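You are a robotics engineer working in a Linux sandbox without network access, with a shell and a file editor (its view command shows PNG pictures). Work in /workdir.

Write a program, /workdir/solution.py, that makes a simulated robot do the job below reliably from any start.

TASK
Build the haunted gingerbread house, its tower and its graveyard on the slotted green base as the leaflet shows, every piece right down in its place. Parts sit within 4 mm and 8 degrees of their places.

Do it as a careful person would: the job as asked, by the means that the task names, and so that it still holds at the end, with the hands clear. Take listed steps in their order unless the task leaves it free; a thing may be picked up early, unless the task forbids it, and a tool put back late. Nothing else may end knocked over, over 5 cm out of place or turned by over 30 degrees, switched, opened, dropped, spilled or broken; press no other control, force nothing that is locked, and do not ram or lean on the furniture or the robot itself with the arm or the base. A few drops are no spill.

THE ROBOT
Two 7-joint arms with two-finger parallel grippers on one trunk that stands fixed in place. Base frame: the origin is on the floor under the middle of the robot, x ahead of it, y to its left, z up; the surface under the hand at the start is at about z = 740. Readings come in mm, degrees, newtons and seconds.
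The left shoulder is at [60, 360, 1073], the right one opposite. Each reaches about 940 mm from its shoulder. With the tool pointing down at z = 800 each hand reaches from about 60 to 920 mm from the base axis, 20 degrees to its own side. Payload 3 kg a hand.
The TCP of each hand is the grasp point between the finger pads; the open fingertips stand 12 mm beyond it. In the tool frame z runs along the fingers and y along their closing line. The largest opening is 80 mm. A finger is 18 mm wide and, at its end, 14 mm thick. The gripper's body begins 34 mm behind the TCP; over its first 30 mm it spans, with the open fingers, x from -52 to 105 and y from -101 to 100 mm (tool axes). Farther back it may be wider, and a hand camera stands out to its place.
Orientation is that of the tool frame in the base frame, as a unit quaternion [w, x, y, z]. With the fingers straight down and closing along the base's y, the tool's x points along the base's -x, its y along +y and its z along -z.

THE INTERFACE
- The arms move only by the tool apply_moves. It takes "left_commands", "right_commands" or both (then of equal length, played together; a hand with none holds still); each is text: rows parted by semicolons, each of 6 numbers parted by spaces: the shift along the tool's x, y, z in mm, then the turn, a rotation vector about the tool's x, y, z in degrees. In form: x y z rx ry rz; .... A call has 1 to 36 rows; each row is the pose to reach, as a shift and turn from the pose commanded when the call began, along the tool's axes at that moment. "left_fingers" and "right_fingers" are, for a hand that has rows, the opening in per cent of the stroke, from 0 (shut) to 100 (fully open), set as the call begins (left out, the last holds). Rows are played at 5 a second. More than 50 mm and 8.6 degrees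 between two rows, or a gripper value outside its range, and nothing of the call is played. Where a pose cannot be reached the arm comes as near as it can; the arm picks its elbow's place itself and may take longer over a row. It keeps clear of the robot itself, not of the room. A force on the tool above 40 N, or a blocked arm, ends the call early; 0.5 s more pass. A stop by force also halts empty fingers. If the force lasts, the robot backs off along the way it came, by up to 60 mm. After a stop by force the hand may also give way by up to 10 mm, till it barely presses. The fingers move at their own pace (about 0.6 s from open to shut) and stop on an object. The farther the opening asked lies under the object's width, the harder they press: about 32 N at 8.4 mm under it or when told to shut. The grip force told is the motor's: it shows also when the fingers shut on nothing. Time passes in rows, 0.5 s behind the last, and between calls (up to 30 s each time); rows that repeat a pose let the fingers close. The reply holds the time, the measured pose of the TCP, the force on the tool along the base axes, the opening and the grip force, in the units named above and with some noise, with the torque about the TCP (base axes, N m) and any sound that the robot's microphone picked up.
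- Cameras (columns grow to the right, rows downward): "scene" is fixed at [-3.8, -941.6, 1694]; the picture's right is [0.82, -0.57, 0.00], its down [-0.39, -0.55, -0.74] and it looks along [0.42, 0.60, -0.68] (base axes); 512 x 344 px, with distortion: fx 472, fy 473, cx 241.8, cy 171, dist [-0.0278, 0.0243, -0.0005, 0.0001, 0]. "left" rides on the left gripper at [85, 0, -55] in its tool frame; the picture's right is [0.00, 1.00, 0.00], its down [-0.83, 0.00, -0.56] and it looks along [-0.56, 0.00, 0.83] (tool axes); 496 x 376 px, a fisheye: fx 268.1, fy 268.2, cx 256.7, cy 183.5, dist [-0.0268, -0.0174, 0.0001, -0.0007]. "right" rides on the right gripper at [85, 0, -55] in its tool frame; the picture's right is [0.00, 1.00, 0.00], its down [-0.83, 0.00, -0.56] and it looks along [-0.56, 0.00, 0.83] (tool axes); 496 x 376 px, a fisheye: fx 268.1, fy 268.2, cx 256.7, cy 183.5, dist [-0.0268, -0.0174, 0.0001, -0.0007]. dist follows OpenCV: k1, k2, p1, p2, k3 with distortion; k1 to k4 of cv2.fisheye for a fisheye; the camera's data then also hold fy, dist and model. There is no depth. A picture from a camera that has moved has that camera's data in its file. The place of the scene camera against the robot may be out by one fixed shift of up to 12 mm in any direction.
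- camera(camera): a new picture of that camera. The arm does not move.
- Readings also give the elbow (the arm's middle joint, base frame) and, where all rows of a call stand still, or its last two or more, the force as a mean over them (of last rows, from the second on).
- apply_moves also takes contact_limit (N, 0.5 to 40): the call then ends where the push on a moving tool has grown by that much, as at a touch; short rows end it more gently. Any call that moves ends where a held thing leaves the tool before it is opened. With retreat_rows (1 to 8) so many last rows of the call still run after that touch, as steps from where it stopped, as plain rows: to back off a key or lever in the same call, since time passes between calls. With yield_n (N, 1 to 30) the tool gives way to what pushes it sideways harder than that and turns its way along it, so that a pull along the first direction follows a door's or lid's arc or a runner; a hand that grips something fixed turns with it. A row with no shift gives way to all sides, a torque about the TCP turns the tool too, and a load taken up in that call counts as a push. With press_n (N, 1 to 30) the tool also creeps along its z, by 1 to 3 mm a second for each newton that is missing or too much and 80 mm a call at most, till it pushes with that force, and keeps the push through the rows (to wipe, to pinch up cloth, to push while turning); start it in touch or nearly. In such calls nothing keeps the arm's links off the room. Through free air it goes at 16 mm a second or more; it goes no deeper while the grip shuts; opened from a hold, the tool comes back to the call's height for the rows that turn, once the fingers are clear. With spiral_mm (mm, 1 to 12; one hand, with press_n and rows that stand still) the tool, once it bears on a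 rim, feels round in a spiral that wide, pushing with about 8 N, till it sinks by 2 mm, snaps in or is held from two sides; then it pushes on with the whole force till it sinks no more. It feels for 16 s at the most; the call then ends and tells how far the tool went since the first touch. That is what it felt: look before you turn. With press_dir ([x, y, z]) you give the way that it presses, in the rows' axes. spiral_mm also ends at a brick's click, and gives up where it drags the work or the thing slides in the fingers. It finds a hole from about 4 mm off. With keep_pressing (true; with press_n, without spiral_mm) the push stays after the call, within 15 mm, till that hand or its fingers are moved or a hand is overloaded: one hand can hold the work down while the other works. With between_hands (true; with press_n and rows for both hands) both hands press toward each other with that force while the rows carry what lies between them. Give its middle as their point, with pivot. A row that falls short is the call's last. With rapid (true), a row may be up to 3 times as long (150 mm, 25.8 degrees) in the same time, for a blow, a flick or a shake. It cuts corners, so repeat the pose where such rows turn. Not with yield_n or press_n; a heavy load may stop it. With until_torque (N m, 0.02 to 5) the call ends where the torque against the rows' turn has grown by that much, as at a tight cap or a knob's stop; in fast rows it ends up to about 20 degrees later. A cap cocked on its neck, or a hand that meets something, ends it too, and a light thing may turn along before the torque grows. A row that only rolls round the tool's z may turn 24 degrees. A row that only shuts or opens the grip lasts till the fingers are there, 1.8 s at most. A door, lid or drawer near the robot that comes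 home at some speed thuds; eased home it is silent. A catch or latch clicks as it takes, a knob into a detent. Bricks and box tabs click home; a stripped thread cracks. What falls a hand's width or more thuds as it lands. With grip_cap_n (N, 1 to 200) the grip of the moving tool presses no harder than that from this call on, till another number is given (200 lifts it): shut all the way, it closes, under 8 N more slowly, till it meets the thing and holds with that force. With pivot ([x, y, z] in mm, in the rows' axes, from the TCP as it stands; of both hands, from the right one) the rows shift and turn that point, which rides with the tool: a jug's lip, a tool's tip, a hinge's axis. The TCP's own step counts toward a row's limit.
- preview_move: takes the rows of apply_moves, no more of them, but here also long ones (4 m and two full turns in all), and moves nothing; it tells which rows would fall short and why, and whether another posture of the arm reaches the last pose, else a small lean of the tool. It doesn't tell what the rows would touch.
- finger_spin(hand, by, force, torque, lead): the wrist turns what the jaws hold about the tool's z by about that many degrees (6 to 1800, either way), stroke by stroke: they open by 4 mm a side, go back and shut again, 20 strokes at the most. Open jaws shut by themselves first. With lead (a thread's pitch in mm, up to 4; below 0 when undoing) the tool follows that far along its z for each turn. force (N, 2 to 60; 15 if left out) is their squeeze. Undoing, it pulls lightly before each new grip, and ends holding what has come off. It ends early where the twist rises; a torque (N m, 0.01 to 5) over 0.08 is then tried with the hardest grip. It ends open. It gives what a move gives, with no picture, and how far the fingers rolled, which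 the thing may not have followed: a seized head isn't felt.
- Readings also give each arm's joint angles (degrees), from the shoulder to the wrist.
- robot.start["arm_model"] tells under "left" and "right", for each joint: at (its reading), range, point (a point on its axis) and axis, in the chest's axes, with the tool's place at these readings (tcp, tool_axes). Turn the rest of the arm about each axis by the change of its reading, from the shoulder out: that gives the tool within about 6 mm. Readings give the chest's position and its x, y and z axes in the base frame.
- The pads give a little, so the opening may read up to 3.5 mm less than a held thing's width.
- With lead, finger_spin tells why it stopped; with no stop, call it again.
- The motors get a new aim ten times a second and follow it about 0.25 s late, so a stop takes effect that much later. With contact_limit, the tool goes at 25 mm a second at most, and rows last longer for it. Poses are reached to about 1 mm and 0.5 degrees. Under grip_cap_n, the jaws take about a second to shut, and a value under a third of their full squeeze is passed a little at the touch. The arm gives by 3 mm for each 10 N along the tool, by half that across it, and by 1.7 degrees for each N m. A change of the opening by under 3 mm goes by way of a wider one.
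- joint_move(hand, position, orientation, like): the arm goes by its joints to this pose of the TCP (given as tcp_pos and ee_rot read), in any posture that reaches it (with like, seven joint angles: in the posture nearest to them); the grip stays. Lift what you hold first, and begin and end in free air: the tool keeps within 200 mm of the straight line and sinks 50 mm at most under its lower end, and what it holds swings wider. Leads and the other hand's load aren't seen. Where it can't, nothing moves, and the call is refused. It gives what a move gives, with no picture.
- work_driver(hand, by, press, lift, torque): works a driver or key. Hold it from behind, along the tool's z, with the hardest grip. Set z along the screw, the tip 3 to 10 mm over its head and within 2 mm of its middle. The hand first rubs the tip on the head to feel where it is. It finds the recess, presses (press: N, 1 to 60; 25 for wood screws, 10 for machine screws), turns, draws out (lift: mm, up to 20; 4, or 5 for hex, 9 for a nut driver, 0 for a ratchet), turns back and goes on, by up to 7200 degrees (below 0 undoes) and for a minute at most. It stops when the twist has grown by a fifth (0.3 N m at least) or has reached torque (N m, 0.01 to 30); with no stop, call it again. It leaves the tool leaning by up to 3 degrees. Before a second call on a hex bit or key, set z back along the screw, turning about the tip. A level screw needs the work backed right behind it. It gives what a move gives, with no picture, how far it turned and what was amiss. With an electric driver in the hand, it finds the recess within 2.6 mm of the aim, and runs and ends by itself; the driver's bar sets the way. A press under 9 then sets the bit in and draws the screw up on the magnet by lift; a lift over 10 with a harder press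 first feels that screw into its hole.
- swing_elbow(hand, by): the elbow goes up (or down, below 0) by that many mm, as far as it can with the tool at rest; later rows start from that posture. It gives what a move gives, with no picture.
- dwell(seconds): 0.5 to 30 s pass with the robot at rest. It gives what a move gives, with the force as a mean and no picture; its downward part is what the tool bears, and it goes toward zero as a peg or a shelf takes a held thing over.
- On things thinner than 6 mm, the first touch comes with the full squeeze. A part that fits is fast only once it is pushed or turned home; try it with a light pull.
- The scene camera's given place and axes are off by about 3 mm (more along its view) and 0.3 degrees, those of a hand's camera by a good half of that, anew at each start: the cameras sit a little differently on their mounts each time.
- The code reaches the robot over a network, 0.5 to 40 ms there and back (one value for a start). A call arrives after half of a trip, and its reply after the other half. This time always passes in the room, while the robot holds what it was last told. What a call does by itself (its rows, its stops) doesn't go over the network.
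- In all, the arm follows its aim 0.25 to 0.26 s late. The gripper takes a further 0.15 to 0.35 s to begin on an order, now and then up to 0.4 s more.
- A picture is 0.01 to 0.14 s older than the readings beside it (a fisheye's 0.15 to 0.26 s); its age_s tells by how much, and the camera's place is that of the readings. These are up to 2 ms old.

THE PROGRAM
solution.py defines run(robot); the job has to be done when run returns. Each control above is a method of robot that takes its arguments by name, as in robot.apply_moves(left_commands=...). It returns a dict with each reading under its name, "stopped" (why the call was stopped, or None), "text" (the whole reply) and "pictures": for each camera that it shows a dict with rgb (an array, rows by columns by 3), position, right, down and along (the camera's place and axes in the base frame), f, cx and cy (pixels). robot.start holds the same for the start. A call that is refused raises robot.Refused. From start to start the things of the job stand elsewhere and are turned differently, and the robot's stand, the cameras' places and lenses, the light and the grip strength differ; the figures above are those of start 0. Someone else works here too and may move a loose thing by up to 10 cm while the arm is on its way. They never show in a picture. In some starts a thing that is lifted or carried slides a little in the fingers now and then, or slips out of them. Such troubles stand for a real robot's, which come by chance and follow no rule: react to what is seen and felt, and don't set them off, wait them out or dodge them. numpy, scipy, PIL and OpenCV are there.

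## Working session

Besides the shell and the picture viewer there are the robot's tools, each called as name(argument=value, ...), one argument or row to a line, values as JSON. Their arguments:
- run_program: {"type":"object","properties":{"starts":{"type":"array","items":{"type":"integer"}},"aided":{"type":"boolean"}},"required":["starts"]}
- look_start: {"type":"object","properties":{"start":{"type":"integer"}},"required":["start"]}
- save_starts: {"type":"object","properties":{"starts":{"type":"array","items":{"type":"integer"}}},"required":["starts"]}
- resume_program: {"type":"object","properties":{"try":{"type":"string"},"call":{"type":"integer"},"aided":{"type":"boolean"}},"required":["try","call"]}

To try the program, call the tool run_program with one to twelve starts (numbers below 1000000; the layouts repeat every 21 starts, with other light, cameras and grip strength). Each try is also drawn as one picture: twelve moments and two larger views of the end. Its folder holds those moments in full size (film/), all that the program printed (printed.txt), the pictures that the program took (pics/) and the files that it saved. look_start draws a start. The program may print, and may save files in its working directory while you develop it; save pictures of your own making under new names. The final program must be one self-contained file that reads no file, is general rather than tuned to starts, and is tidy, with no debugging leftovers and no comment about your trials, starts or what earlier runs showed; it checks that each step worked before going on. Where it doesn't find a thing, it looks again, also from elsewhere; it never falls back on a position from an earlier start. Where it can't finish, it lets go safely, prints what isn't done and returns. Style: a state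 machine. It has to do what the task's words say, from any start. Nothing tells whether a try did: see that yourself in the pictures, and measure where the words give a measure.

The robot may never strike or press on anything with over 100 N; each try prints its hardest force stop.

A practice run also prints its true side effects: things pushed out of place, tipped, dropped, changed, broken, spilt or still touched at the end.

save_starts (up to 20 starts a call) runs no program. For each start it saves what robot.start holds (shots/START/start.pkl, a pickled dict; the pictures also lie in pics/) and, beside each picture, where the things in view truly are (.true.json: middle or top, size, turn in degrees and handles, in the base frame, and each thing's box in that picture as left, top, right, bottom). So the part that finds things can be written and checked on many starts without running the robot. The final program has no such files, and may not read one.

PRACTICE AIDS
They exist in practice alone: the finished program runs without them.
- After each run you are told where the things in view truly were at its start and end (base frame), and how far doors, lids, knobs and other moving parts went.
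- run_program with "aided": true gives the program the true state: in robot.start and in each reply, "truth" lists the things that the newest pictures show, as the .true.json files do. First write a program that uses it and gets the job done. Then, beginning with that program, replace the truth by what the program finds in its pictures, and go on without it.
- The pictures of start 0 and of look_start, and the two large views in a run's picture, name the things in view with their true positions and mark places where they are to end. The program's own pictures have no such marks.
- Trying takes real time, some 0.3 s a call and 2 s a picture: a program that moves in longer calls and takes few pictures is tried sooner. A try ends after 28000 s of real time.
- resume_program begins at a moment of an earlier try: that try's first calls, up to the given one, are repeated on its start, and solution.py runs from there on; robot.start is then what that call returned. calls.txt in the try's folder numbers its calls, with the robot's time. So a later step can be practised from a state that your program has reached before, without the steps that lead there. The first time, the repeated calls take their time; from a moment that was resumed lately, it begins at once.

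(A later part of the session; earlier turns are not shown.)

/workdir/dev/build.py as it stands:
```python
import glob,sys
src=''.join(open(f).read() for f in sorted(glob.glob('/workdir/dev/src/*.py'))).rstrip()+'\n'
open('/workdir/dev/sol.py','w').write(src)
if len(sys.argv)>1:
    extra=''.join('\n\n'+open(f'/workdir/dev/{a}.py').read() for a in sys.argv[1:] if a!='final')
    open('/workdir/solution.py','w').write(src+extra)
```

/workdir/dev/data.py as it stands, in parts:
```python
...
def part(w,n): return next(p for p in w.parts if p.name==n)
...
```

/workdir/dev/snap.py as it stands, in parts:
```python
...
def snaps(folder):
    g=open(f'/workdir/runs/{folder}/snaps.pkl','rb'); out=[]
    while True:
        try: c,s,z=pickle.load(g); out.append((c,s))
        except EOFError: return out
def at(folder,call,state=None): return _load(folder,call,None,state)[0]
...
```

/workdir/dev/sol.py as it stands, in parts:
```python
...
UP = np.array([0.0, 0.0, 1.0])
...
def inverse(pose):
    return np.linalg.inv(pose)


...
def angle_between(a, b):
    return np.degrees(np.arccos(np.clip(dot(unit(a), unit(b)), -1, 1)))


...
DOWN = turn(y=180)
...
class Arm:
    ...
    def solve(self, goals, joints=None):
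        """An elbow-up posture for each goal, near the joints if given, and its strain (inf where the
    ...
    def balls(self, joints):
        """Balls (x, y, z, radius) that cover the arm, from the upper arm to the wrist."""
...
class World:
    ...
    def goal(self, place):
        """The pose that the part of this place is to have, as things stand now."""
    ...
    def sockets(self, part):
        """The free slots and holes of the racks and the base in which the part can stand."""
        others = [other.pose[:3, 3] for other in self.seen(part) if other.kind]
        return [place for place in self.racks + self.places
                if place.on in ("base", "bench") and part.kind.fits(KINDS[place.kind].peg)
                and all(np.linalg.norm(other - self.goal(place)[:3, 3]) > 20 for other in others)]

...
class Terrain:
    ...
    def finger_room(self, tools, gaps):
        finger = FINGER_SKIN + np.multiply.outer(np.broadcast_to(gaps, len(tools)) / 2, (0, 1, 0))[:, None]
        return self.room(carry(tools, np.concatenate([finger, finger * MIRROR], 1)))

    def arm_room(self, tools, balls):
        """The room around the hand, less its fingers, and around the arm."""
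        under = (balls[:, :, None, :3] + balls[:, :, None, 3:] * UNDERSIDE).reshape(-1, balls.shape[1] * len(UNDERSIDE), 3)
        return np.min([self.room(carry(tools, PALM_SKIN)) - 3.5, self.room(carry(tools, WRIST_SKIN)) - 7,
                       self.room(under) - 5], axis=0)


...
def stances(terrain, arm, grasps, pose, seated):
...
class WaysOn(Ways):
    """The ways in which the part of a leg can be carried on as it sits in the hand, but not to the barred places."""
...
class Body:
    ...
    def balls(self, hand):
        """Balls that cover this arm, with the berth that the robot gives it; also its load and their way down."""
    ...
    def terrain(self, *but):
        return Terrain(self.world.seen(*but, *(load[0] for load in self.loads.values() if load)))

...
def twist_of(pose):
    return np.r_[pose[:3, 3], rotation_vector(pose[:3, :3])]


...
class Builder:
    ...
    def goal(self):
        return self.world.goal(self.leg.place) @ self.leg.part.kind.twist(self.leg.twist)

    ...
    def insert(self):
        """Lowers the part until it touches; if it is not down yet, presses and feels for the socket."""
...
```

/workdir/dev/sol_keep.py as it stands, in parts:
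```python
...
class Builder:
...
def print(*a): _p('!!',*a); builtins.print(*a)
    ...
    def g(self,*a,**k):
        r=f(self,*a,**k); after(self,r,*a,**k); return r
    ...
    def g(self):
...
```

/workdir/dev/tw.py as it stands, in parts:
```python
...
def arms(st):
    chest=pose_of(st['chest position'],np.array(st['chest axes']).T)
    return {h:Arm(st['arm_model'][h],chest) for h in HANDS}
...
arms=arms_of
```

```bash
cd /workdir/dev; cat src/60_view.py
```

```text
# ----------------------------------------------------------------------------------------------
# Pictures
# ----------------------------------------------------------------------------------------------

# Each colour in a balanced picture, as (red less green, blue less green, log of brightness):
# its middle, the way in which shade spreads it, and its width across that way.
PALETTE = {
    PALE: ((0.17, -0.16, 0.10), (-0.02, 0.00, 0.20), 0.030),
    BLUE: ((-0.10, 0.05, 0.02), (-0.01, 0.01, 0.10), 0.019),
    WOOD: ((0.43, -0.35, 0.01), (-0.03, 0.00, 0.10), 0.030),
    GREEN: ((-0.09, -0.37, -0.24), (0.01, 0.02, 0.10), 0.035),
    BISCUIT: ((0.76, -0.46, -0.56), (-0.18, 0.08, 0.30), 0.090),
    PURPLE: ((0.51, 0.40, -0.34), (-0.01, -0.08, 0.13), 0.081),
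    ORANGE: ((0.95, -0.62, -0.25), (-0.05, 0.05, 0.25), 0.090),
    BRICK: ((0.77, -0.19, -0.96), (-0.20, 0.02, 0.28), 0.146),
    STONE: ((0.33, -0.26, -0.19), (-0.06, 0.03, 0.24), 0.073),
    LIQUORICE: ((0.49, -0.22, -1.15), (-0.17, 0.04, 0.44), 0.103),
    YELLOW: ((0.42, -0.95, -0.30), (0.00, 0.05, 0.30), 0.080),
    BLACK: ((0.08, -0.08, -1.60), (0.00, 0.00, 0.40), 0.100),
}
# The same in full light, and in shade, where things take on some of the colour of what is around them.
SHADES = [
    (BISCUIT, (0.68, -0.45, -0.05), (-0.04, 0.02, 0.20), 0.040),
    (PALE, (0.16, -0.15, -0.65), (-0.02, 0.00, 0.30), 0.035),
    (BLUE, (-0.05, 0.00, -0.65), (-0.06, 0.04, 0.28), 0.030),
    (WOOD, (0.50, -0.38, -0.45), (-0.08, 0.05, 0.25), 0.030),
    (WOOD, (0.42, -0.35, -0.95), (0.03, -0.01, 0.30), 0.060),
    (GREEN, (-0.08, -0.40, -0.85), (0.02, 0.07, 0.40), 0.080),
    (BISCUIT, (0.80, -0.53, -1.15), (0.15, -0.02, 0.20), 0.085),
    (PURPLE, (0.58, 0.26, -0.95), (-0.04, 0.10, 0.35), 0.120),
    (ORANGE, (1.08, -0.60, -0.65), (-0.03, 0.02, 0.20), 0.070),
    (BRICK, (1.15, -0.26, -1.15), (-0.12, 0.03, 0.20), 0.080),
    (STONE, (0.29, -0.22, -0.75), (-0.03, 0.03, 0.25), 0.040),
    (STONE, (0.39, -0.26, -0.70), (-0.02, 0.00, 0.15), 0.035),
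    (STONE, (0.19, -0.31, -1.00), (-0.02, 0.03, 0.28), 0.065),
    (LIQUORICE, (0.47, -0.21, -1.20), (-0.10, 0.00, 0.22), 0.055),
    (LIQUORICE, (0.62, -0.20, -1.50), (-0.05, 0.00, 0.20), 0.070),
]
# How far a pixel that looks like one colour (column) still speaks for another (row).
KINSHIP = np.eye(len(PALETTE) + 1, len(PALETTE), dtype=np.float32)
KINSHIP[PALE, STONE] = KINSHIP[STONE, PALE] = KINSHIP[BISCUIT, YELLOW] = 1.0
KINSHIP[BISCUIT, [ORANGE, BRICK]] = KINSHIP[[ORANGE, BRICK], BISCUIT] = KINSHIP[LIQUORICE, [BRICK, BLACK]] = 0.6
# The logs of red and of blue over green for the table, the mat, the racks and the base.
BACKDROP = np.array([(0.16, -0.18), (-0.10, 0.05), (0.37, -0.45), (-0.08, -0.40)])


@lru_cache(maxsize=32)
def gripper_shape(gap):
    """The fingers at this gap and the hand's body, for telling what they hide."""
    low, high = gripper_boxes(gap)
    return Shape([block(*zip(a, b), PALE, 100) for a, b in zip(low - 1, high + 1)][:2 * len(FINGER) + 4])


def colour_features(rgb):
    level = rgb.mean(-1) + 8
    return np.stack([(rgb[..., 0] - rgb[..., 1]) / level, (rgb[..., 2] - rgb[..., 1]) / level, np.log(level)], -1)


def sample(image, pixels):
    """The image's values at these places (any array of column and row)."""
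    flat = pixels.reshape(-1, 2).astype(np.float32)
    flat = np.pad(flat, ((0, -len(flat) % 256 + 256), (0, 0))).reshape(-1, 256, 2)
    values = cv2.remap(image, flat, None, cv2.INTER_LINEAR, borderMode=cv2.BORDER_REPLICATE)
    return values.reshape(-1, *image.shape[2:])[:pixels.size // 2].reshape(pixels.shape[:-1] + image.shape[2:])


class Camera:
    """What has been learnt of a hand's camera: its true pose in the one given, and its colour cast."""

    def __init__(self):
        self.mount, self.tints = np.eye(4), np.zeros((200, 200), np.float32)

    def learn_tints(self, rgb):
        logs = np.log(rgb[:250:3, ::3][rgb[:250:3, ::3, 1] > 50] + 4)
        self.tints += np.histogram2d(logs[:, 0] - logs[:, 1], logs[:, 2] - logs[:, 1], 200, [(-1.005, 0.995)] * 2)[0]

    def gains(self):
        """The gains of red, green and blue that bring the backdrop to its usual colours."""
        density = cv2.GaussianBlur(self.tints, (0, 0), 2.5) ** 0.25
        match = sum(density[x - 25:x + 26, y - 25:y + 26] for x, y in np.rint(100 + 100 * BACKDROP).astype(int))
        red, blue = (np.array(np.unravel_index(match.argmax(), match.shape)) - 25) / 100
        return np.exp([-red, 0, -blue]).astype(np.float32)


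class View:
    """A hand camera's picture, with the grippers (shape and pose) as they stood. Its drift is the twist
    by which the arm's true place differs from the one that was read."""

    def __init__(self, picture, camera, grippers):
        self.camera, self.grippers, self.drift = camera, grippers, np.eye(4)
        axes = Rotation.from_matrix(np.array([picture["right"], picture["down"], picture["along"]]).T)
        self.given = pose_of(picture["position"], axes.as_matrix())
        self.focal, self.centre = np.array([picture["f"], picture["fy"]]), np.array([picture["cx"], picture["cy"]])
        self.bend = np.r_[np.array(picture["dist"])[::-1], 1.0]
        self.rgb = cv2.GaussianBlur(np.asarray(picture["rgb"], np.float32), (0, 0), 0.6)
        camera.learn_tints(self.rgb)

    @property
    def pose(self):
        return self.given @ self.drift @ self.camera.mount

    @property
    def eye(self):
        return self.pose[:3, 3]

    def features(self):
        features = colour_features(self.rgb * self.camera.gains())
        near = [np.linalg.norm(features[..., :2] - PALETTE[colour][0][:2], axis=-1) < 0.08 for colour in (BLUE, GREEN)]
        levels = np.concatenate([features[..., 2][mask] - PALETTE[colour][0][2] for mask, colour in zip(near, (BLUE, GREEN))])
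        features[..., 2] -= np.median(levels) if len(levels) > 2000 else np.percentile(features[..., 2], 75)
        return features

    @cached_property
    def percentages(self):
        """For each colour, a picture of how likely each pixel is to show it. Black means a small dark spot,
        icing a thin bright line, and yellow a hue that is yellower than biscuit."""
        features, odds = self.features(), np.zeros((len(PALETTE), *self.rgb.shape[:2]), np.float32)
        for colour, middle, streak, width in [(colour, *lit) for colour, lit in PALETTE.items()] + SHADES:
            whiten = np.linalg.inv(np.linalg.cholesky(np.outer(streak, streak) + np.diag([width, width, 0.12]) ** 2))
            off = cv2.transform(features, np.column_stack([whiten, -whiten @ middle]))
            odds[colour] += np.linalg.det(whiten) / (1 + np.einsum("ijk,ijk->ij", off, off) / 7) ** 5
        chances = np.tensordot(KINSHIP, odds, 1) / (odds.sum(0) + 0.3)
        dip = cv2.morphologyEx(np.log(self.rgb[..., 0] + 8), cv2.MORPH_BLACKHAT, np.ones((11, 11)))
        ridge = cv2.dilate(cv2.morphologyEx(np.log(self.rgb[..., 2] + 8), cv2.MORPH_TOPHAT, np.ones((9, 9))), np.ones((3, 3)))
        redness, blueness = features[..., 0], features[..., 1]
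        chances[BLACK], chances[ICING] = dip / (dip + 0.2), np.clip(ridge / 0.5 - 0.2, 0, 1)
        chances[YELLOW] = np.clip((-blueness / np.maximum(redness - blueness, 0.9) - 0.4) / 0.2, 0, 1)
        return np.rint(100 * chances).astype(np.uint8)

    def chances(self, colour):
        return self.percentages[colour] * np.float32(0.01)

    @cached_property
    def relief(self):
        """How much each pixel's brightness stands out from that of the pale ones around it, from 0 to 1."""
        level = np.clip(100 * self.features()[..., 2] + 170, 0, 255)
        size = round(55 * self.focal[0] / np.clip(self.eye[2] - TABLE_Z, 110, 400)) | 1
        neutral = 255 * (np.indices(level.shape).sum(0) % 2)
        excess = level - cv2.medianBlur(np.where(self.chances(PALE) > 0.6, level, neutral).astype(np.uint8), size) - 0.5
        return cv2.morphologyEx(np.clip(np.maximum(excess, -0.5 * excess) / 7 - 0.4, 0, 1), cv2.MORPH_CLOSE, np.ones((5, 5)))

    def chance(self, colours, pixels):
        """How likely each place in the picture (the first axis goes with the colours) shows its colour."""
        found = np.zeros(pixels.shape[:-1], np.float32)
        for colour in np.unique(colours):
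            found[colours == colour] = 0.01 * sample(self.percentages[colour], pixels[colours == colour])
        return found

    def pixels(self, points):
        pose = self.pose
        x, y, z = pose[:3, :3].T @ (points - pose[:3, 3]).reshape(-1, 3).T
        off_axis = np.sqrt(x * x + y * y) + 1e-9
        angle = np.minimum(np.arctan2(off_axis, z), 1.4)
        bent = angle * np.polyval(self.bend, angle * angle) / off_axis
        pixels = [x * bent * self.focal[0] + self.centre[0], y * bent * self.focal[1] + self.centre[1]]
        return np.stack(pixels, 1).reshape(*points.shape[:-1], 2)

    def scale(self, points):
        """Pixels to a millimetre at these points."""
        return self.focal[0] / np.linalg.norm(points - self.eye, axis=-1)

    def rays(self, pixels):
        flat = (pixels - self.centre) / self.focal
        angle = bent = np.maximum(np.linalg.norm(flat, axis=-1, keepdims=True), 1e-9)
        for _ in range(5):
            angle = np.minimum(bent / np.polyval(self.bend, angle ** 2), 1.4)
        return np.concatenate([flat / bent * np.sin(angle), np.cos(angle)], -1) @ self.pose[:3, :3].T

    def bare(self, screens):
        """A picture that is one where the view shows none of these screens (shape and pose)."""
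        height, width = self.rgb.shape[:2]
        pixels = np.stack(np.meshgrid(np.arange(1.5, width, 4), np.arange(1.5, height, 4)), -1)
        free = in_sight(self.eye, self.eye + 3000 * self.rays(pixels.reshape(-1, 2)), screens).reshape(pixels.shape[:2])
        return cv2.erode(cv2.resize(free.astype(np.float32), (width, height)), np.ones((3, 3)))

    @cached_property
    def field(self):
        """A picture that is one where the view is good and shows no gripper."""
        inside = np.zeros(self.rgb.shape[:2], np.float32)
        cv2.circle(inside, np.rint(self.centre).astype(int), round(0.92 * self.focal[0]), 1, -1)
        return np.pad((inside * self.bare(self.grippers))[2:-2, 2:-2], 2)

    def sees(self, points, things):
        """Which points lie in the picture, with no gripper and none of these things before them."""
        pixels = self.pixels(points)
        seen = ((pixels > 3) & (pixels < np.array(self.rgb.shape[1::-1]) - 4)).all(1)
        seen &= np.linalg.norm((pixels - self.centre) / self.focal, axis=1) < 0.92
        seen[seen] = in_sight(self.eye, points[seen], self.grippers + screens_of(things))
        return seen


def screens_of(things):
    return [(thing.shape, thing.pose) for thing in things]


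def in_sight(eye, points, screens):
    """Which points the eye sees past these screens (shape and pose)."""
    seen = np.ones(len(points), bool)
    if len(points):
        rays, reach = unit(points - eye), np.linalg.norm(points - eye, axis=1)
        for shape, pose in screens:
            way = carry(pose, shape.middle) - eye
            if ((rays @ way) ** 2).max() > way @ way - shape.radius ** 2:
                seen &= shape.entry(pose, eye, rays) > reach - 1.5
    return seen


# ----------------------------------------------------------------------------------------------
# Fitting the models to the pictures
# ----------------------------------------------------------------------------------------------

MOUNT_SPREAD, DRIFT_SPREAD = (2, 2, 2.5, 0.2, 0.2, 0.2), (1.2, 1.2, 1.2, 0.15, 0.15, 0.15)


def twisted(twist):
    return shift(*twist[:3]) @ turn(*twist[3:])


def twist_of(pose):
    return np.r_[pose[:3, 3], rotation_vector(pose[:3, :3])]


@dataclass
class Guess:
    """A pose for a thing. It may differ from the first one by a twist (mm and degrees, in the frame
    given) of about this spread."""
    thing: Thing
    first: np.ndarray
    frame: np.ndarray
    spread: tuple
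    twist: np.ndarray = field(default_factory=lambda: np.zeros(6))

    @property
    def pose(self):
        return self.frame @ twisted(self.twist) @ inverse(self.frame) @ self.first


def level_guess(thing, pose, across=20.0, up=0.01, tilt=0.001, heading=30.0):
    return Guess(thing, pose, shift(*carry(pose, thing.shape.middle)), (across, across, up, tilt, tilt, heading))


@dataclass
class Matches:
    """Edge points of a model, each with the picture's edge nearby: how far outward that lies (pixels),
    how clear it is (0 to 1), how a move of the point shows across the edge, the point's length, and
    the chance that its colour goes on beyond it."""
    at: np.ndarray
    offset: np.ndarray
    clarity: np.ndarray
    slope: np.ndarray
    length: np.ndarray
    beyond: np.ndarray


def visible_outline(view, shape, pose, others):
    """The outline's points that the view sees, their pixels, and the outward ways in the picture."""
    edges = shape.outline(pose, view.eye)
    margin = edges["inward"] * (1.5 / view.scale(edges["at"]))[:, None]
    edges = edges[view.sees(np.concatenate([edges["at"] + margin, edges["at"] - margin]), others).reshape(2, -1).all(0)]
    pixels, ahead, inside = view.pixels(edges["at"] + np.array([0 * edges["along"], edges["along"], edges["inward"]]))
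    outward = unit((ahead - pixels)[:, ::-1] * (1, -1))
    return edges, pixels, -outward * np.sign(dot(outward, inside - pixels))[:, None]


def match_edges(view, shape, pose, others, reach):
    """Searches across the model's outline, up to reach (mm), for the picture's edges."""
    edges, pixels, outward = visible_outline(view, shape, pose, others)
    scale, rows = view.scale(edges["at"]), np.arange(len(edges))
    reach = np.clip(reach * scale, 1.6, 16)
    steps = np.arange(-4 - 2 * np.ceil(reach.max(initial=0)), 5 + 2 * np.ceil(reach.max(initial=0))) / 2
    line = pixels[:, None] + steps[:, None] * outward[:, None]
    rgb = sum(sample(view.rgb, line + side * (outward[:, ::-1] * (1, -1))[:, None]) for side in (-1, 0, 1)) / 3
    piped, blue = (edges["colour"] == ICING)[:, None], rgb[..., 2]
    ridge = 1.5 * np.maximum(0, blue[:, 3:-3] - np.maximum(blue[:, :-6], blue[:, 6:]))
    strength = np.where(piped, ridge, np.linalg.norm(rgb[:, 4:-2] - rgb[:, 2:-4], axis=2))
    before, peak, after = strength[:, :-2], strength[:, 1:-1], strength[:, 2:]
    contrast, chance = peak / (rgb[:, 4:-4].mean(2) + 30), view.chance(edges["colour"], line)
    icing = view.chance(np.full(len(edges), ICING), line[:, 8:]) * (edges["colour"] == BISCUIT)[:, None]
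    inside, outside = np.maximum(chance[:, :-8], chance[:, 2:-6]), np.maximum(chance[:, 8:], icing) * ~piped
    clarity = contrast / (contrast + 0.06) * (0.3 + 0.7 * inside) * (1 - 0.6 * outside) * ((peak >= before) & (peak > after))
    away = np.abs(steps[4:-4]) / reach[:, None]
    best = (clarity * np.where(away <= 1, 1 - 0.4 * away ** 2, 0)).argmax(1)
    before, peak, after = before[rows, best], peak[rows, best], after[rows, best]
    offset = steps[4:-4][best] + 0.25 * (after - before) / np.maximum(2 * peak - before - after, 1e-6)
    slope = np.stack([dot(view.pixels(edges["at"] + 0.1 * axis) - pixels, outward) / 0.1 for axis in np.eye(3)], 1)
    clarity = clarity[rows, best] * (away[rows, best] <= 1)
    beyond = chance[:, -1] * ~np.isin(edges["colour"], (PALE, STONE, ICING))
    return Matches(edges["at"], np.where(clarity > 0, offset, 0), clarity, slope, edges["length"] * scale, beyond)


def twist_rates(frame, matches):
    """How the matched points move across their edges, for each part of a twist in this frame."""
    slope, arm = matches.slope @ frame[:3, :3], (matches.at - frame[:3, 3]) @ frame[:3, :3]
    return np.hstack([slope, np.radians(np.cross(arm, slope))])


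def fit(views, guesses, things, reaches, drifting=False, cameras=()):
    """Moves the guesses until the models' outlines lie on the pictures' edges, and with them the views'
    drifts, if asked, and the mounts of the cameras named. The things may hide the outlines."""
    if not views:
        return
    drifters = list(views) if drifting else []
    unknowns = [*guesses, *drifters, *cameras]
    spreads = [guess.spread for guess in guesses] + [DRIFT_SPREAD] * len(drifters) + [MOUNT_SPREAD] * len(cameras)
    prior = np.concatenate(spreads) ** -2.0
    for reach in reaches:
        rates, offsets, weights, limits = [], [], [], []
        for view, guess in product(views, guesses):
            found = match_edges(view, guess.thing.shape, guess.pose, [t for t in things if t is not guess.thing], reach)
            own, seeing = twist_rates(guess.frame @ shift(*guess.twist[:3]), found), -twist_rates(view.pose, found)
            rates.append(np.hstack([own * (unknown is guess) + seeing * (unknown is view or unknown is view.camera)
                                    for unknown in unknowns]))
            scale = view.scale(found.at)
            offsets.append(found.offset)
            weights.append(found.clarity ** 2 * found.length / 6 / (0.3 ** 2 + (0.25 * scale) ** 2))
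            limits.append(np.maximum(0.5, 0.3 * reach * scale))
        rates, offsets, weights, limits = map(np.concatenate, (rates, offsets, weights, limits))
        twists = np.concatenate([guess.twist for guess in guesses] + [twist_of(view.drift) for view in drifters]
                                + [twist_of(camera.mount) for camera in cameras])
        step = np.zeros(len(prior))
        for slack in (3, 1.7, 1, 1):
            trust = weights / (1 + ((offsets - rates @ step) / (slack * limits)) ** 2) ** 2
            stiffness = rates.T @ (rates * trust[:, None]) + np.diag(prior)
            step = np.linalg.solve(stiffness, rates.T @ (trust * offsets) - prior * twists)
        twists = iter((twists + step).reshape(-1, 6))
        for guess in guesses:
            guess.twist = next(twists)
        for view in drifters:
            view.drift = twisted(next(twists))
        for camera in cameras:
            camera.mount = twisted(next(twists))


def facing_spots(view, shape, pose):
    """The spots on the shape's faces that are turned to the view: places, colours, areas in pixels."""
    at, normals = carry(pose, shape.spots["at"]), shape.spots["normal"] @ pose[:3, :3].T
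    facing = dot(unit(view.eye - at), normals)
    keep = facing > 0.15
    return at[keep], shape.spots["colour"][keep], (shape.spots["area"] * facing * view.scale(at) ** 2)[keep]


@dataclass
class Verdict:
    """How well pictures bear out a pose: the shares of the outline that lie on clear edges and of the
    faces that have their colour, the share of the surroundings that have it too, and the length
    of outline seen (pixels)."""
    edges: float
    inside: float
    around: float
    seen: float


def judge(views, shape, pose, others):
    sums = np.zeros(4)
    for view in views:
        found = match_edges(view, shape, pose, others, 1.5)
        at, colours, areas = facing_spots(view, shape, pose)
        areas = areas * view.sees(at, others)
        close = 1 / (1 + (found.offset / np.maximum(0.8, 0.7 * view.scale(found.at))) ** 4)
        sums += (found.length @ (np.minimum(1, found.clarity / 0.45) * close),
                 found.length.sum() * (areas @ view.chance(colours, view.pixels(at))) / max(areas.sum(), 1e-6),
                 found.length @ found.beyond, found.length.sum())
    return Verdict(*(sums[:3] / max(sums[3], 1e-6)), sums[3])


def mark_shares(views, kind, poses, others):
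    """For each of these poses of the same form, how well their colours show at the marks that the
    views would see, and how much of the marks they would see at all."""
    at, normals = carry(poses, kind.marks["at"]), kind.marks["normal"] @ np.swapaxes(poses[..., :3, :3], -1, -2)
    shown, seen = np.zeros((2, len(poses)))
    for view in views:
        weights = np.clip(3 * dot(unit(view.eye - at), normals) - 0.5, 0, 1) * view.scale(at)
        weights *= view.sees(at.reshape(-1, 3), others).reshape(weights.shape)
        shown += dot(weights, view.chance(kind.marks["colour"], view.pixels(at).swapaxes(0, 1)).T - 0.25)
        seen += weights.sum(1)
    return shown, seen
```

```bash
cd /workdir; ls runs | tail -12; grep -n "plan\|hand_over\|!!\|measure_load" runs/023_start109/dbg.txt | cut -c1-150 | head -70; cat dev/snap.py; cat /tmp/pa.txt /tmp/pb.txt | tail -n +9 | cut -c1-200
```

```text
022_start105
022_start108
023_start109
023_start113
023_start117
023_start118
023_start121
023_start124
023_start125
023_start129
024_start129
025_start129
33:[142s c63 p20 cpu11.1] plan spire right cost 15.8 w42 lean 29 -> air spire step 0
38:    measure_load spire p23 True [-1.0, -0.5, -1.0, -2.7, 1.0, -0.0] e0.73 n413  
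41:[225s c87 p23 cpu0.2] hand_over
43:    measure_load spire p25 True [-0.2, 3.3, 2.2, -2.7, -1.2, 0.0] e0.85 n502  
46:[255s c99 p25 cpu0.1] hand_over
48:    measure_load spire p27 True [-1.8, 0.1, -0.6, 2.9, 3.8, -0.2] e0.81 n397  
51:    measure_load spire p29 True [-0.5, -0.3, 0.2, 0.1, 0.7, 0.1] e0.87 n412  
54:[318s c119 p29 cpu0.3] hand_over
56:    measure_load spire p31 True [-0.4, -0.6, 0.0, 2.5, -2.7, -0.1] e0.78 n477  
59:[355s c133 p31 cpu0.2] hand_over
61:    measure_load spire p33 True [-4.9, -1.9, 0.6, -3.5, 2.4, 0.3] e0.87 n454  
64:[396s c146 p33 cpu0.2] hand_over
66:    measure_load spire p35 True [0.3, 1.0, -0.9, -2.1, -1.3, 0.1] e0.84 n433  
69:[429s c159 p35 cpu0.3] hand_over
71:    measure_load spire p37 True [-6.4, -0.2, 3.1, 2.4, 2.1, 0.1] e0.86 n448  
74:[478s c173 p37 cpu0.3] hand_over
76:    measure_load spire p39 True [-0.5, 1.3, 1.8, 2.8, -3.4, -0.1] e0.79 n449  
79:[510s c186 p39 cpu0.2] hand_over
81:    measure_load spire p41 True [1.2, -0.7, 0.3, -4.1, -3.2, -0.1] e0.78 n410  
84:[561s c201 p41 cpu0.3] hand_over
86:    measure_load spire p43 True [1.1, 0.5, 1.2, -1.4, 2.5, -0.1] e0.89 n485  
89:[596s c214 p43 cpu0.2] hand_over
91:    measure_load spire p45 True [-1.1, 1.0, -0.0, 4.3, 2.4, -0.1] e0.82 n400  
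94:[647s c229 p45 cpu0.2] hand_over
96:    measure_load spire p47 True [0.4, 1.1, -0.4, 1.6, -4.0, -0.0] e0.83 n447  
99:[690s c243 p47 cpu0.3] hand_over
101:    measure_load spire p49 True [-2.1, -0.3, -0.0, -1.8, 4.4, 0.2] e0.86 n399  
104:[732s c256 p49 cpu0.3] hand_over
106:    measure_load spire p51 True [0.8, -0.5, 0.4, -3.6, -1.8, 0.2] e0.86 n469  
109:[758s c268 p51 cpu0.2] hand_over
111:    measure_load spire p53 True [-1.7, 0.1, -0.0, 4.3, 2.4, -0.2] e0.86 n429  
114:[802s c281 p53 cpu0.2] hand_over
116:    measure_load spire p55 True [-0.1, 0.4, 0.3, 1.5, -4.3, -0.1] e0.88 n454  
119:[851s c295 p55 cpu0.2] hand_over
121:    measure_load spire p57 True [-2.0, -0.3, -2.0, -1.7, 6.5, 0.1] e0.85 n397  
129:[875s c311 p59 cpu7.6] plan pumpkin right cost 1.3 w29 lean 30 -> bench pumpkin step 0
134:    measure_load pumpkin p62 True [0.9, -0.3, -0.3, -0.0, 0.1, 0.0] e0.76 n200  faced 1.2
142:[942s c341 p64 cpu5.0] plan side wall right cost 0.5 w61 lean 20 -> base side wall step 2
147:    measure_load side wall p67 True [0.1, -0.5, 0.2, -0.3, -0.1, -0.0] e0.75 n1225  
155:[984s c365 p69 cpu0.8] plan side wall left cost 1.5 w7 lean 30 -> base side wall step 2
160:    measure_load side wall p72 True [1.8, 0.1, 0.5, 0.1, -0.6, 0.1] e0.74 n854  
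168:[1042s c391 p74 cpu0.7] plan window gable left cost 1.1 w7 lean 30 -> base window gable step 2
173:    measure_load window gable p77 True [1.0, 0.9, 0.1, 0.0, -0.5, 0.1] e0.60 n1105  
181:[1093s c420 p79 cpu0.8] plan door gable left cost 0.0 w7 lean 0 -> base door gable step 3
186:    measure_load door gable p82 True [-0.2, 0.7, 0.1, -0.2, 0.4, 0.0] e0.63 n1411  
194:[1135s c445 p84 cpu0.5] plan roof right cost 0.8 w22 lean 23 -> base roof step 4
199:    measure_load roof p87 True [0.9, -0.2, -0.4, -0.1, 0.0, 0.2] e0.87 n1190  
207:[1172s c469 p89 cpu2.1] plan wide drum right cost 0.1 w40 lean 0 -> base wide drum step 5
212:    measure_load wide drum p92 True [-0.2, 0.3, 0.1, 0.1, 0.3, 1.5] e0.65 n387  faced 52.7
221:[1215s c495 p94 cpu2.2] plan slim drum right cost 0.0 w32 lean 0 -> wide drum slim drum step 5
227:    measure_load slim drum p97 True [0.2, -0.4, -0.4, 0.2, 0.3, 1.5] e0.69 n335  faced 51.5
235:[1255s c520 p99 cpu1.5] plan spire right cost 2.0 w42 lean 14 -> slim drum spire step 6
242:    measure_load spire p102 True [1.2, -0.8, 1.5, -2.6, -0.5, 0.2] e0.83 n366  
250:[1301s c548 p104 cpu0.8] plan chimney right cost 0.1 w22 lean 10 -> roof chimney step 6
256:    measure_load chimney p107 True [-0.0, -0.8, 0.8, -9.2, -0.0, -0.0] e0.77 n354  
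265:[1342s c576 p109 cpu1.7] plan pumpkin right cost 3.0 w29 lean 45 -> base pumpkin step 7
270:    measure_load pumpkin p112 True [0.1, 1.2, 0.4, 0.0, -0.4, -0.0] e0.85 n214  faced 1.2
278:[1387s c602 p114 cpu2.8] plan ghost left cost 0.6 w25 lean 15 -> base ghost step 7
283:    measure_load ghost p117 True [1.0, 1.5, -0.4, 0.9, -1.4, -0.1] e0.79 n282  faced 2.4
292:[1447s c635 p120 cpu0.7] plan tree left cost 0.0 w7 lean 0 -> base tree step 7
297:    measure_load tree p123 True [2.1, 1.2, -1.0, -0.1, -0.5, -0.1] e0.79 n765  
305:[1485s c661 p125 cpu2.2] plan gravestone left cost 1.1 w26 lean 30 -> base gravestone step 8
310:    measure_load gravestone p128 True [-0.2, 0.4, 0.5, 0.4, 0.2, -0.2] e0.84 n199  
318:[1525s c687 p130 cpu4.9] plan gravestone right cost 5.0 w7 lean 60 -> base gravestone step 8
323:    measure_load gravestone p133 True [-0.9, -0.7, 0.5, -0.0, 0.4, 0.0] e0.89 n216  
331:[1575s c715 p135 cpu0.9] plan gravestone right cost 0.5 w7 lean 20 -> base gravestone step 8
336:    measure_load gravestone p138 True [1.0, 0.5, 0.2, -0.0, -0.5, 0.0] e0.87 n319  
344:[1622s c741 p140 cpu1.8] plan fence left cost 0.9 w73 lean 10 -> base fence step 9
349:    measure_load fence p143 True [0.5, -2.4, -0.0, -0.2, -0.4, 0.2] e0.79 n819  
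357:[1671s c768 p145 cpu1.1] plan fence left cost 0.8 w73 lean 0 -> base fence step 9
import sys,os; os.chdir('/tmp'); sys.path.insert(0,'/workdir/dev')
from data import *
import data
exec(open('/workdir/dev/hooks.py').read().split('import io, zlib')[1].join(['import io,zlib\n_Robot=type(None)\n','']))
def snaps(folder):
    g=open(f'/workdir/runs/{folder}/snaps.pkl','rb'); out=[]
    while True:
        try: c,s,z=pickle.load(g); out.append((c,s))
        except EOFError: return out
def at(folder,call,state=None): return _load(folder,call,None,state)[0]
class Aim: pass
8 53s ghos:r15,air[-260,-20,140]a120,l6>bench,l1 grav:r5
9 43s shut wide:l2 grav:r5
11 61s ghos:l4>bench,r1 grav:r7
12 63s spir:r6,air[260,-100,140]a133,l1 pump:r9>bench,r4 grav:l8>bench,l5
13 94s slim:r7,air[260,-100,90]a105,l0 spir:r5 pump:r7>bench,r3 ghos:r6>bench,l3 grav:l9>bench,l5
14 63s spir:r5 ghos:r4>bench,l1 grav:r5
15 70s slim:r8,air[-190,-100,90]a115,l2 grav:r5
16 109s BASE [  0. -33.] yaw -90 18s early air,air,slim:r1 early pump:r0 chim:r5 ghos:r7,air[-260,-100,90]a123,l1 grav:r7
17 36s grav:r7
18 31s spir:r5 chim:r8>bench,r0 grav:r5
19 32s BASE [  0. -30.] yaw -90 11s grav:r5
```

```bash
cd /workdir/dev; export OMP_NUM_THREADS=1; python build.py hooks >/dev/null; cat > /tmp/h1.py <<'E'
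import sys; sys.path.insert(0,'/workdir/dev')
from snap import *
f='023_start109'
S=snaps(f)
for c,s in S[:22]:
    if s in('CARRY','HAND_OVER'):
        b=at(f,c,s); l=b.leg
        h=l.hand; g=inverse(b.body.loads[h][1])
        print(c,s,h,'place',l.place.on,'cost %.1f'%l.cost,'stop',l.part.stopovers,'grasp lean %.0f z %.1f'%(angle_between(g[:3,2],-UP),g[2,3]), 'next lean %.0f'%angle_between(l.next.grasp[:3,2],-UP) if l.next else '')
E
python /tmp/h1.py
```

```text
73 CARRY right place air cost 15.8 stop 0 grasp lean 30 z 14.0 
79 HAND_OVER right place air cost 14.2 stop 0 grasp lean 28 z 15.0 next lean 135
87 CARRY left place air cost 14.2 stop 1 grasp lean 135 z 4.2 next lean 150
92 HAND_OVER left place air cost 10.6 stop 1 grasp lean 132 z 1.9 next lean 15
99 CARRY right place air cost 10.6 stop 2 grasp lean 15 z 14.9 next lean 15
105 CARRY right place bench cost 4.2 stop 2 grasp lean 12 z 15.6 
110 HAND_OVER right place air cost 18.3 stop 2 grasp lean 11 z 15.4 next lean 135
119 CARRY left place air cost 18.3 stop 3 grasp lean 135 z 4.2 
124 HAND_OVER left place air cost 12.9 stop 3 grasp lean 132 z 4.2 next lean 15
133 CARRY right place air cost 12.9 stop 4 grasp lean 15 z 14.9 next lean 15
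139 HAND_OVER right place air cost 22.3 stop 4 grasp lean 12 z 14.6 next lean 135
146 CARRY left place air cost 22.3 stop 5 grasp lean 135 z 4.2 
151 HAND_OVER left place air cost 15.1 stop 5 grasp lean 133 z 5.1 next lean 15
159 CARRY right place air cost 15.1 stop 6 grasp lean 15 z 14.9 next lean 15
164 HAND_OVER right place air cost 26.7 stop 6 grasp lean 13 z 12.0 next lean 135
173 CARRY left place air cost 26.7 stop 7 grasp lean 135 z 4.2 
178 HAND_OVER left place air cost 16.2 stop 7 grasp lean 132 z 2.6 next lean 15
186 CARRY right place air cost 16.2 stop 8 grasp lean 15 z 14.9 next lean 15
192 HAND_OVER right place air cost 30.3 stop 8 grasp lean 11 z 14.7 next lean 135
```

```bash
cd /workdir/dev; export OMP_NUM_THREADS=1; cat > /tmp/h2.py <<'E'
import sys; sys.path.insert(0,'/workdir/dev')
from snap import *
np.set_printoptions(precision=1,suppress=True,linewidth=170)
f='023_start109'
for c,s in ((99,'CARRY'),(105,'CARRY'),(110,'HAND_OVER'),(139,'HAND_OVER'),(164,'HAND_OVER')):
    b=at(f,c,s); l=b.leg; w=b.world
    ways=WaysOn(b.body,l,[])
    print(c,s,'grasp',twist_of(ways.grasp@inverse(DOWN)), 'width',l.width)
    for so in w.sockets(l.part):
        if so.on!='bench': continue
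        g=w.goal(so)
        e=stances(ways.terrain,ways.arms[l.hand],ways.held,g,True)
        tools=g@ways.held.tools[:,0]
        fr=ways.terrain.finger_room(tools,l.width)
        j,st=ways.arms[l.hand].solve(tools)
        ar=ways.terrain.arm_room(tools,ways.arms[l.hand].balls(j))
        print('  ',so.kind,g[:3,3],'put',e.put_cost.min().round(1),'finger',fr.max().round(1),'strain',st.min().round(1),'arm',ar.max().round(1))
E
python /tmp/h2.py
```

```text
99 CARRY grasp [ 1.   0.  14.9  0.  15.   0. ] width 42.4
   wide drum [ 731.  -237.3  764.5] put 1.9 finger 0.8 strain 0.0 arm 13.0
   slim drum [ 731.  -307.3  764.5] put 1.9 finger 0.8 strain 0.0 arm 13.0
   spire [ 731.  -377.3  764.5] put 1.9 finger 0.8 strain 0.0 arm 13.0
   pumpkin [ 671.  -237.3  764.5] put 1.9 finger 0.8 strain 0.0 arm 13.0
   ghost [ 671.  -307.3  764.5] put 1.9 finger 0.8 strain 0.0 arm 13.0
105 CARRY grasp [ 1.8  0.7 15.6 -2.9 11.2 -0.2] width 42.4
   wide drum [ 730.4 -236.7  764.5] put 2.0 finger 0.6 strain 0.0 arm 13.0
   slim drum [ 730.4 -306.7  764.5] put 2.0 finger 0.6 strain 0.0 arm 13.0
   spire [ 730.4 -376.7  764.5] put 2.0 finger 0.6 strain 0.0 arm 13.0
   pumpkin [ 670.4 -236.7  764.5] put inf finger 0.4 strain 0.0 arm 13.0
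   ghost [ 670.4 -306.7  764.5] put inf finger 0.2 strain 0.0 arm 13.0
110 HAND_OVER grasp [ 2.1  1.  15.4 -2.9 10.5 -0.3] width 42.4
   wide drum [ 730.1 -236.7  764.5] put inf finger 0.5 strain 0.0 arm 13.0
   slim drum [ 730.  -306.7  764.5] put inf finger 0.5 strain 0.0 arm 13.0
   spire [ 730.  -376.7  764.5] put inf finger 0.5 strain 0.0 arm 13.0
   pumpkin [ 670.1 -236.7  764.5] put inf finger 0.5 strain 0.0 arm 13.0
   ghost [ 670.  -306.7  764.5] put inf finger 0.0 strain 0.0 arm 13.0
139 HAND_OVER grasp [ 5.3  1.2 14.6  1.2 12.1 15. ] width 42.4
   wide drum [ 730.2 -236.8  764.5] put inf finger -0.3 strain 0.0 arm 13.0
   slim drum [ 730.1 -306.8  764.5] put inf finger -0.3 strain 0.0 arm 13.0
   spire [ 730.  -376.8  764.5] put inf finger -0.3 strain 0.0 arm 13.0
   pumpkin [ 670.2 -236.7  764.5] put inf finger -0.3 strain 0.0 arm 13.0
   ghost [ 670.1 -306.7  764.5] put inf finger -0.8 strain 0.0 arm 13.0
164 HAND_OVER grasp [ 7.   0.7 12.  -2.3 12.9 -0.4] width 42.4
   wide drum [ 730.3 -236.4  764.5] put inf finger -2.9 strain 0.0 arm 13.0
   slim drum [ 730.2 -306.4  764.5] put inf finger -2.9 strain 0.0 arm 13.0
   spire [ 730.1 -376.4  764.5] put inf finger -2.9 strain 0.0 arm 13.0
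   pumpkin [ 670.3 -236.3  764.5] put inf finger -2.9 strain 0.0 arm 13.0
   ghost [ 670.2 -306.3  764.5] put inf finger -3.2 strain 0.0 arm 13.0
```

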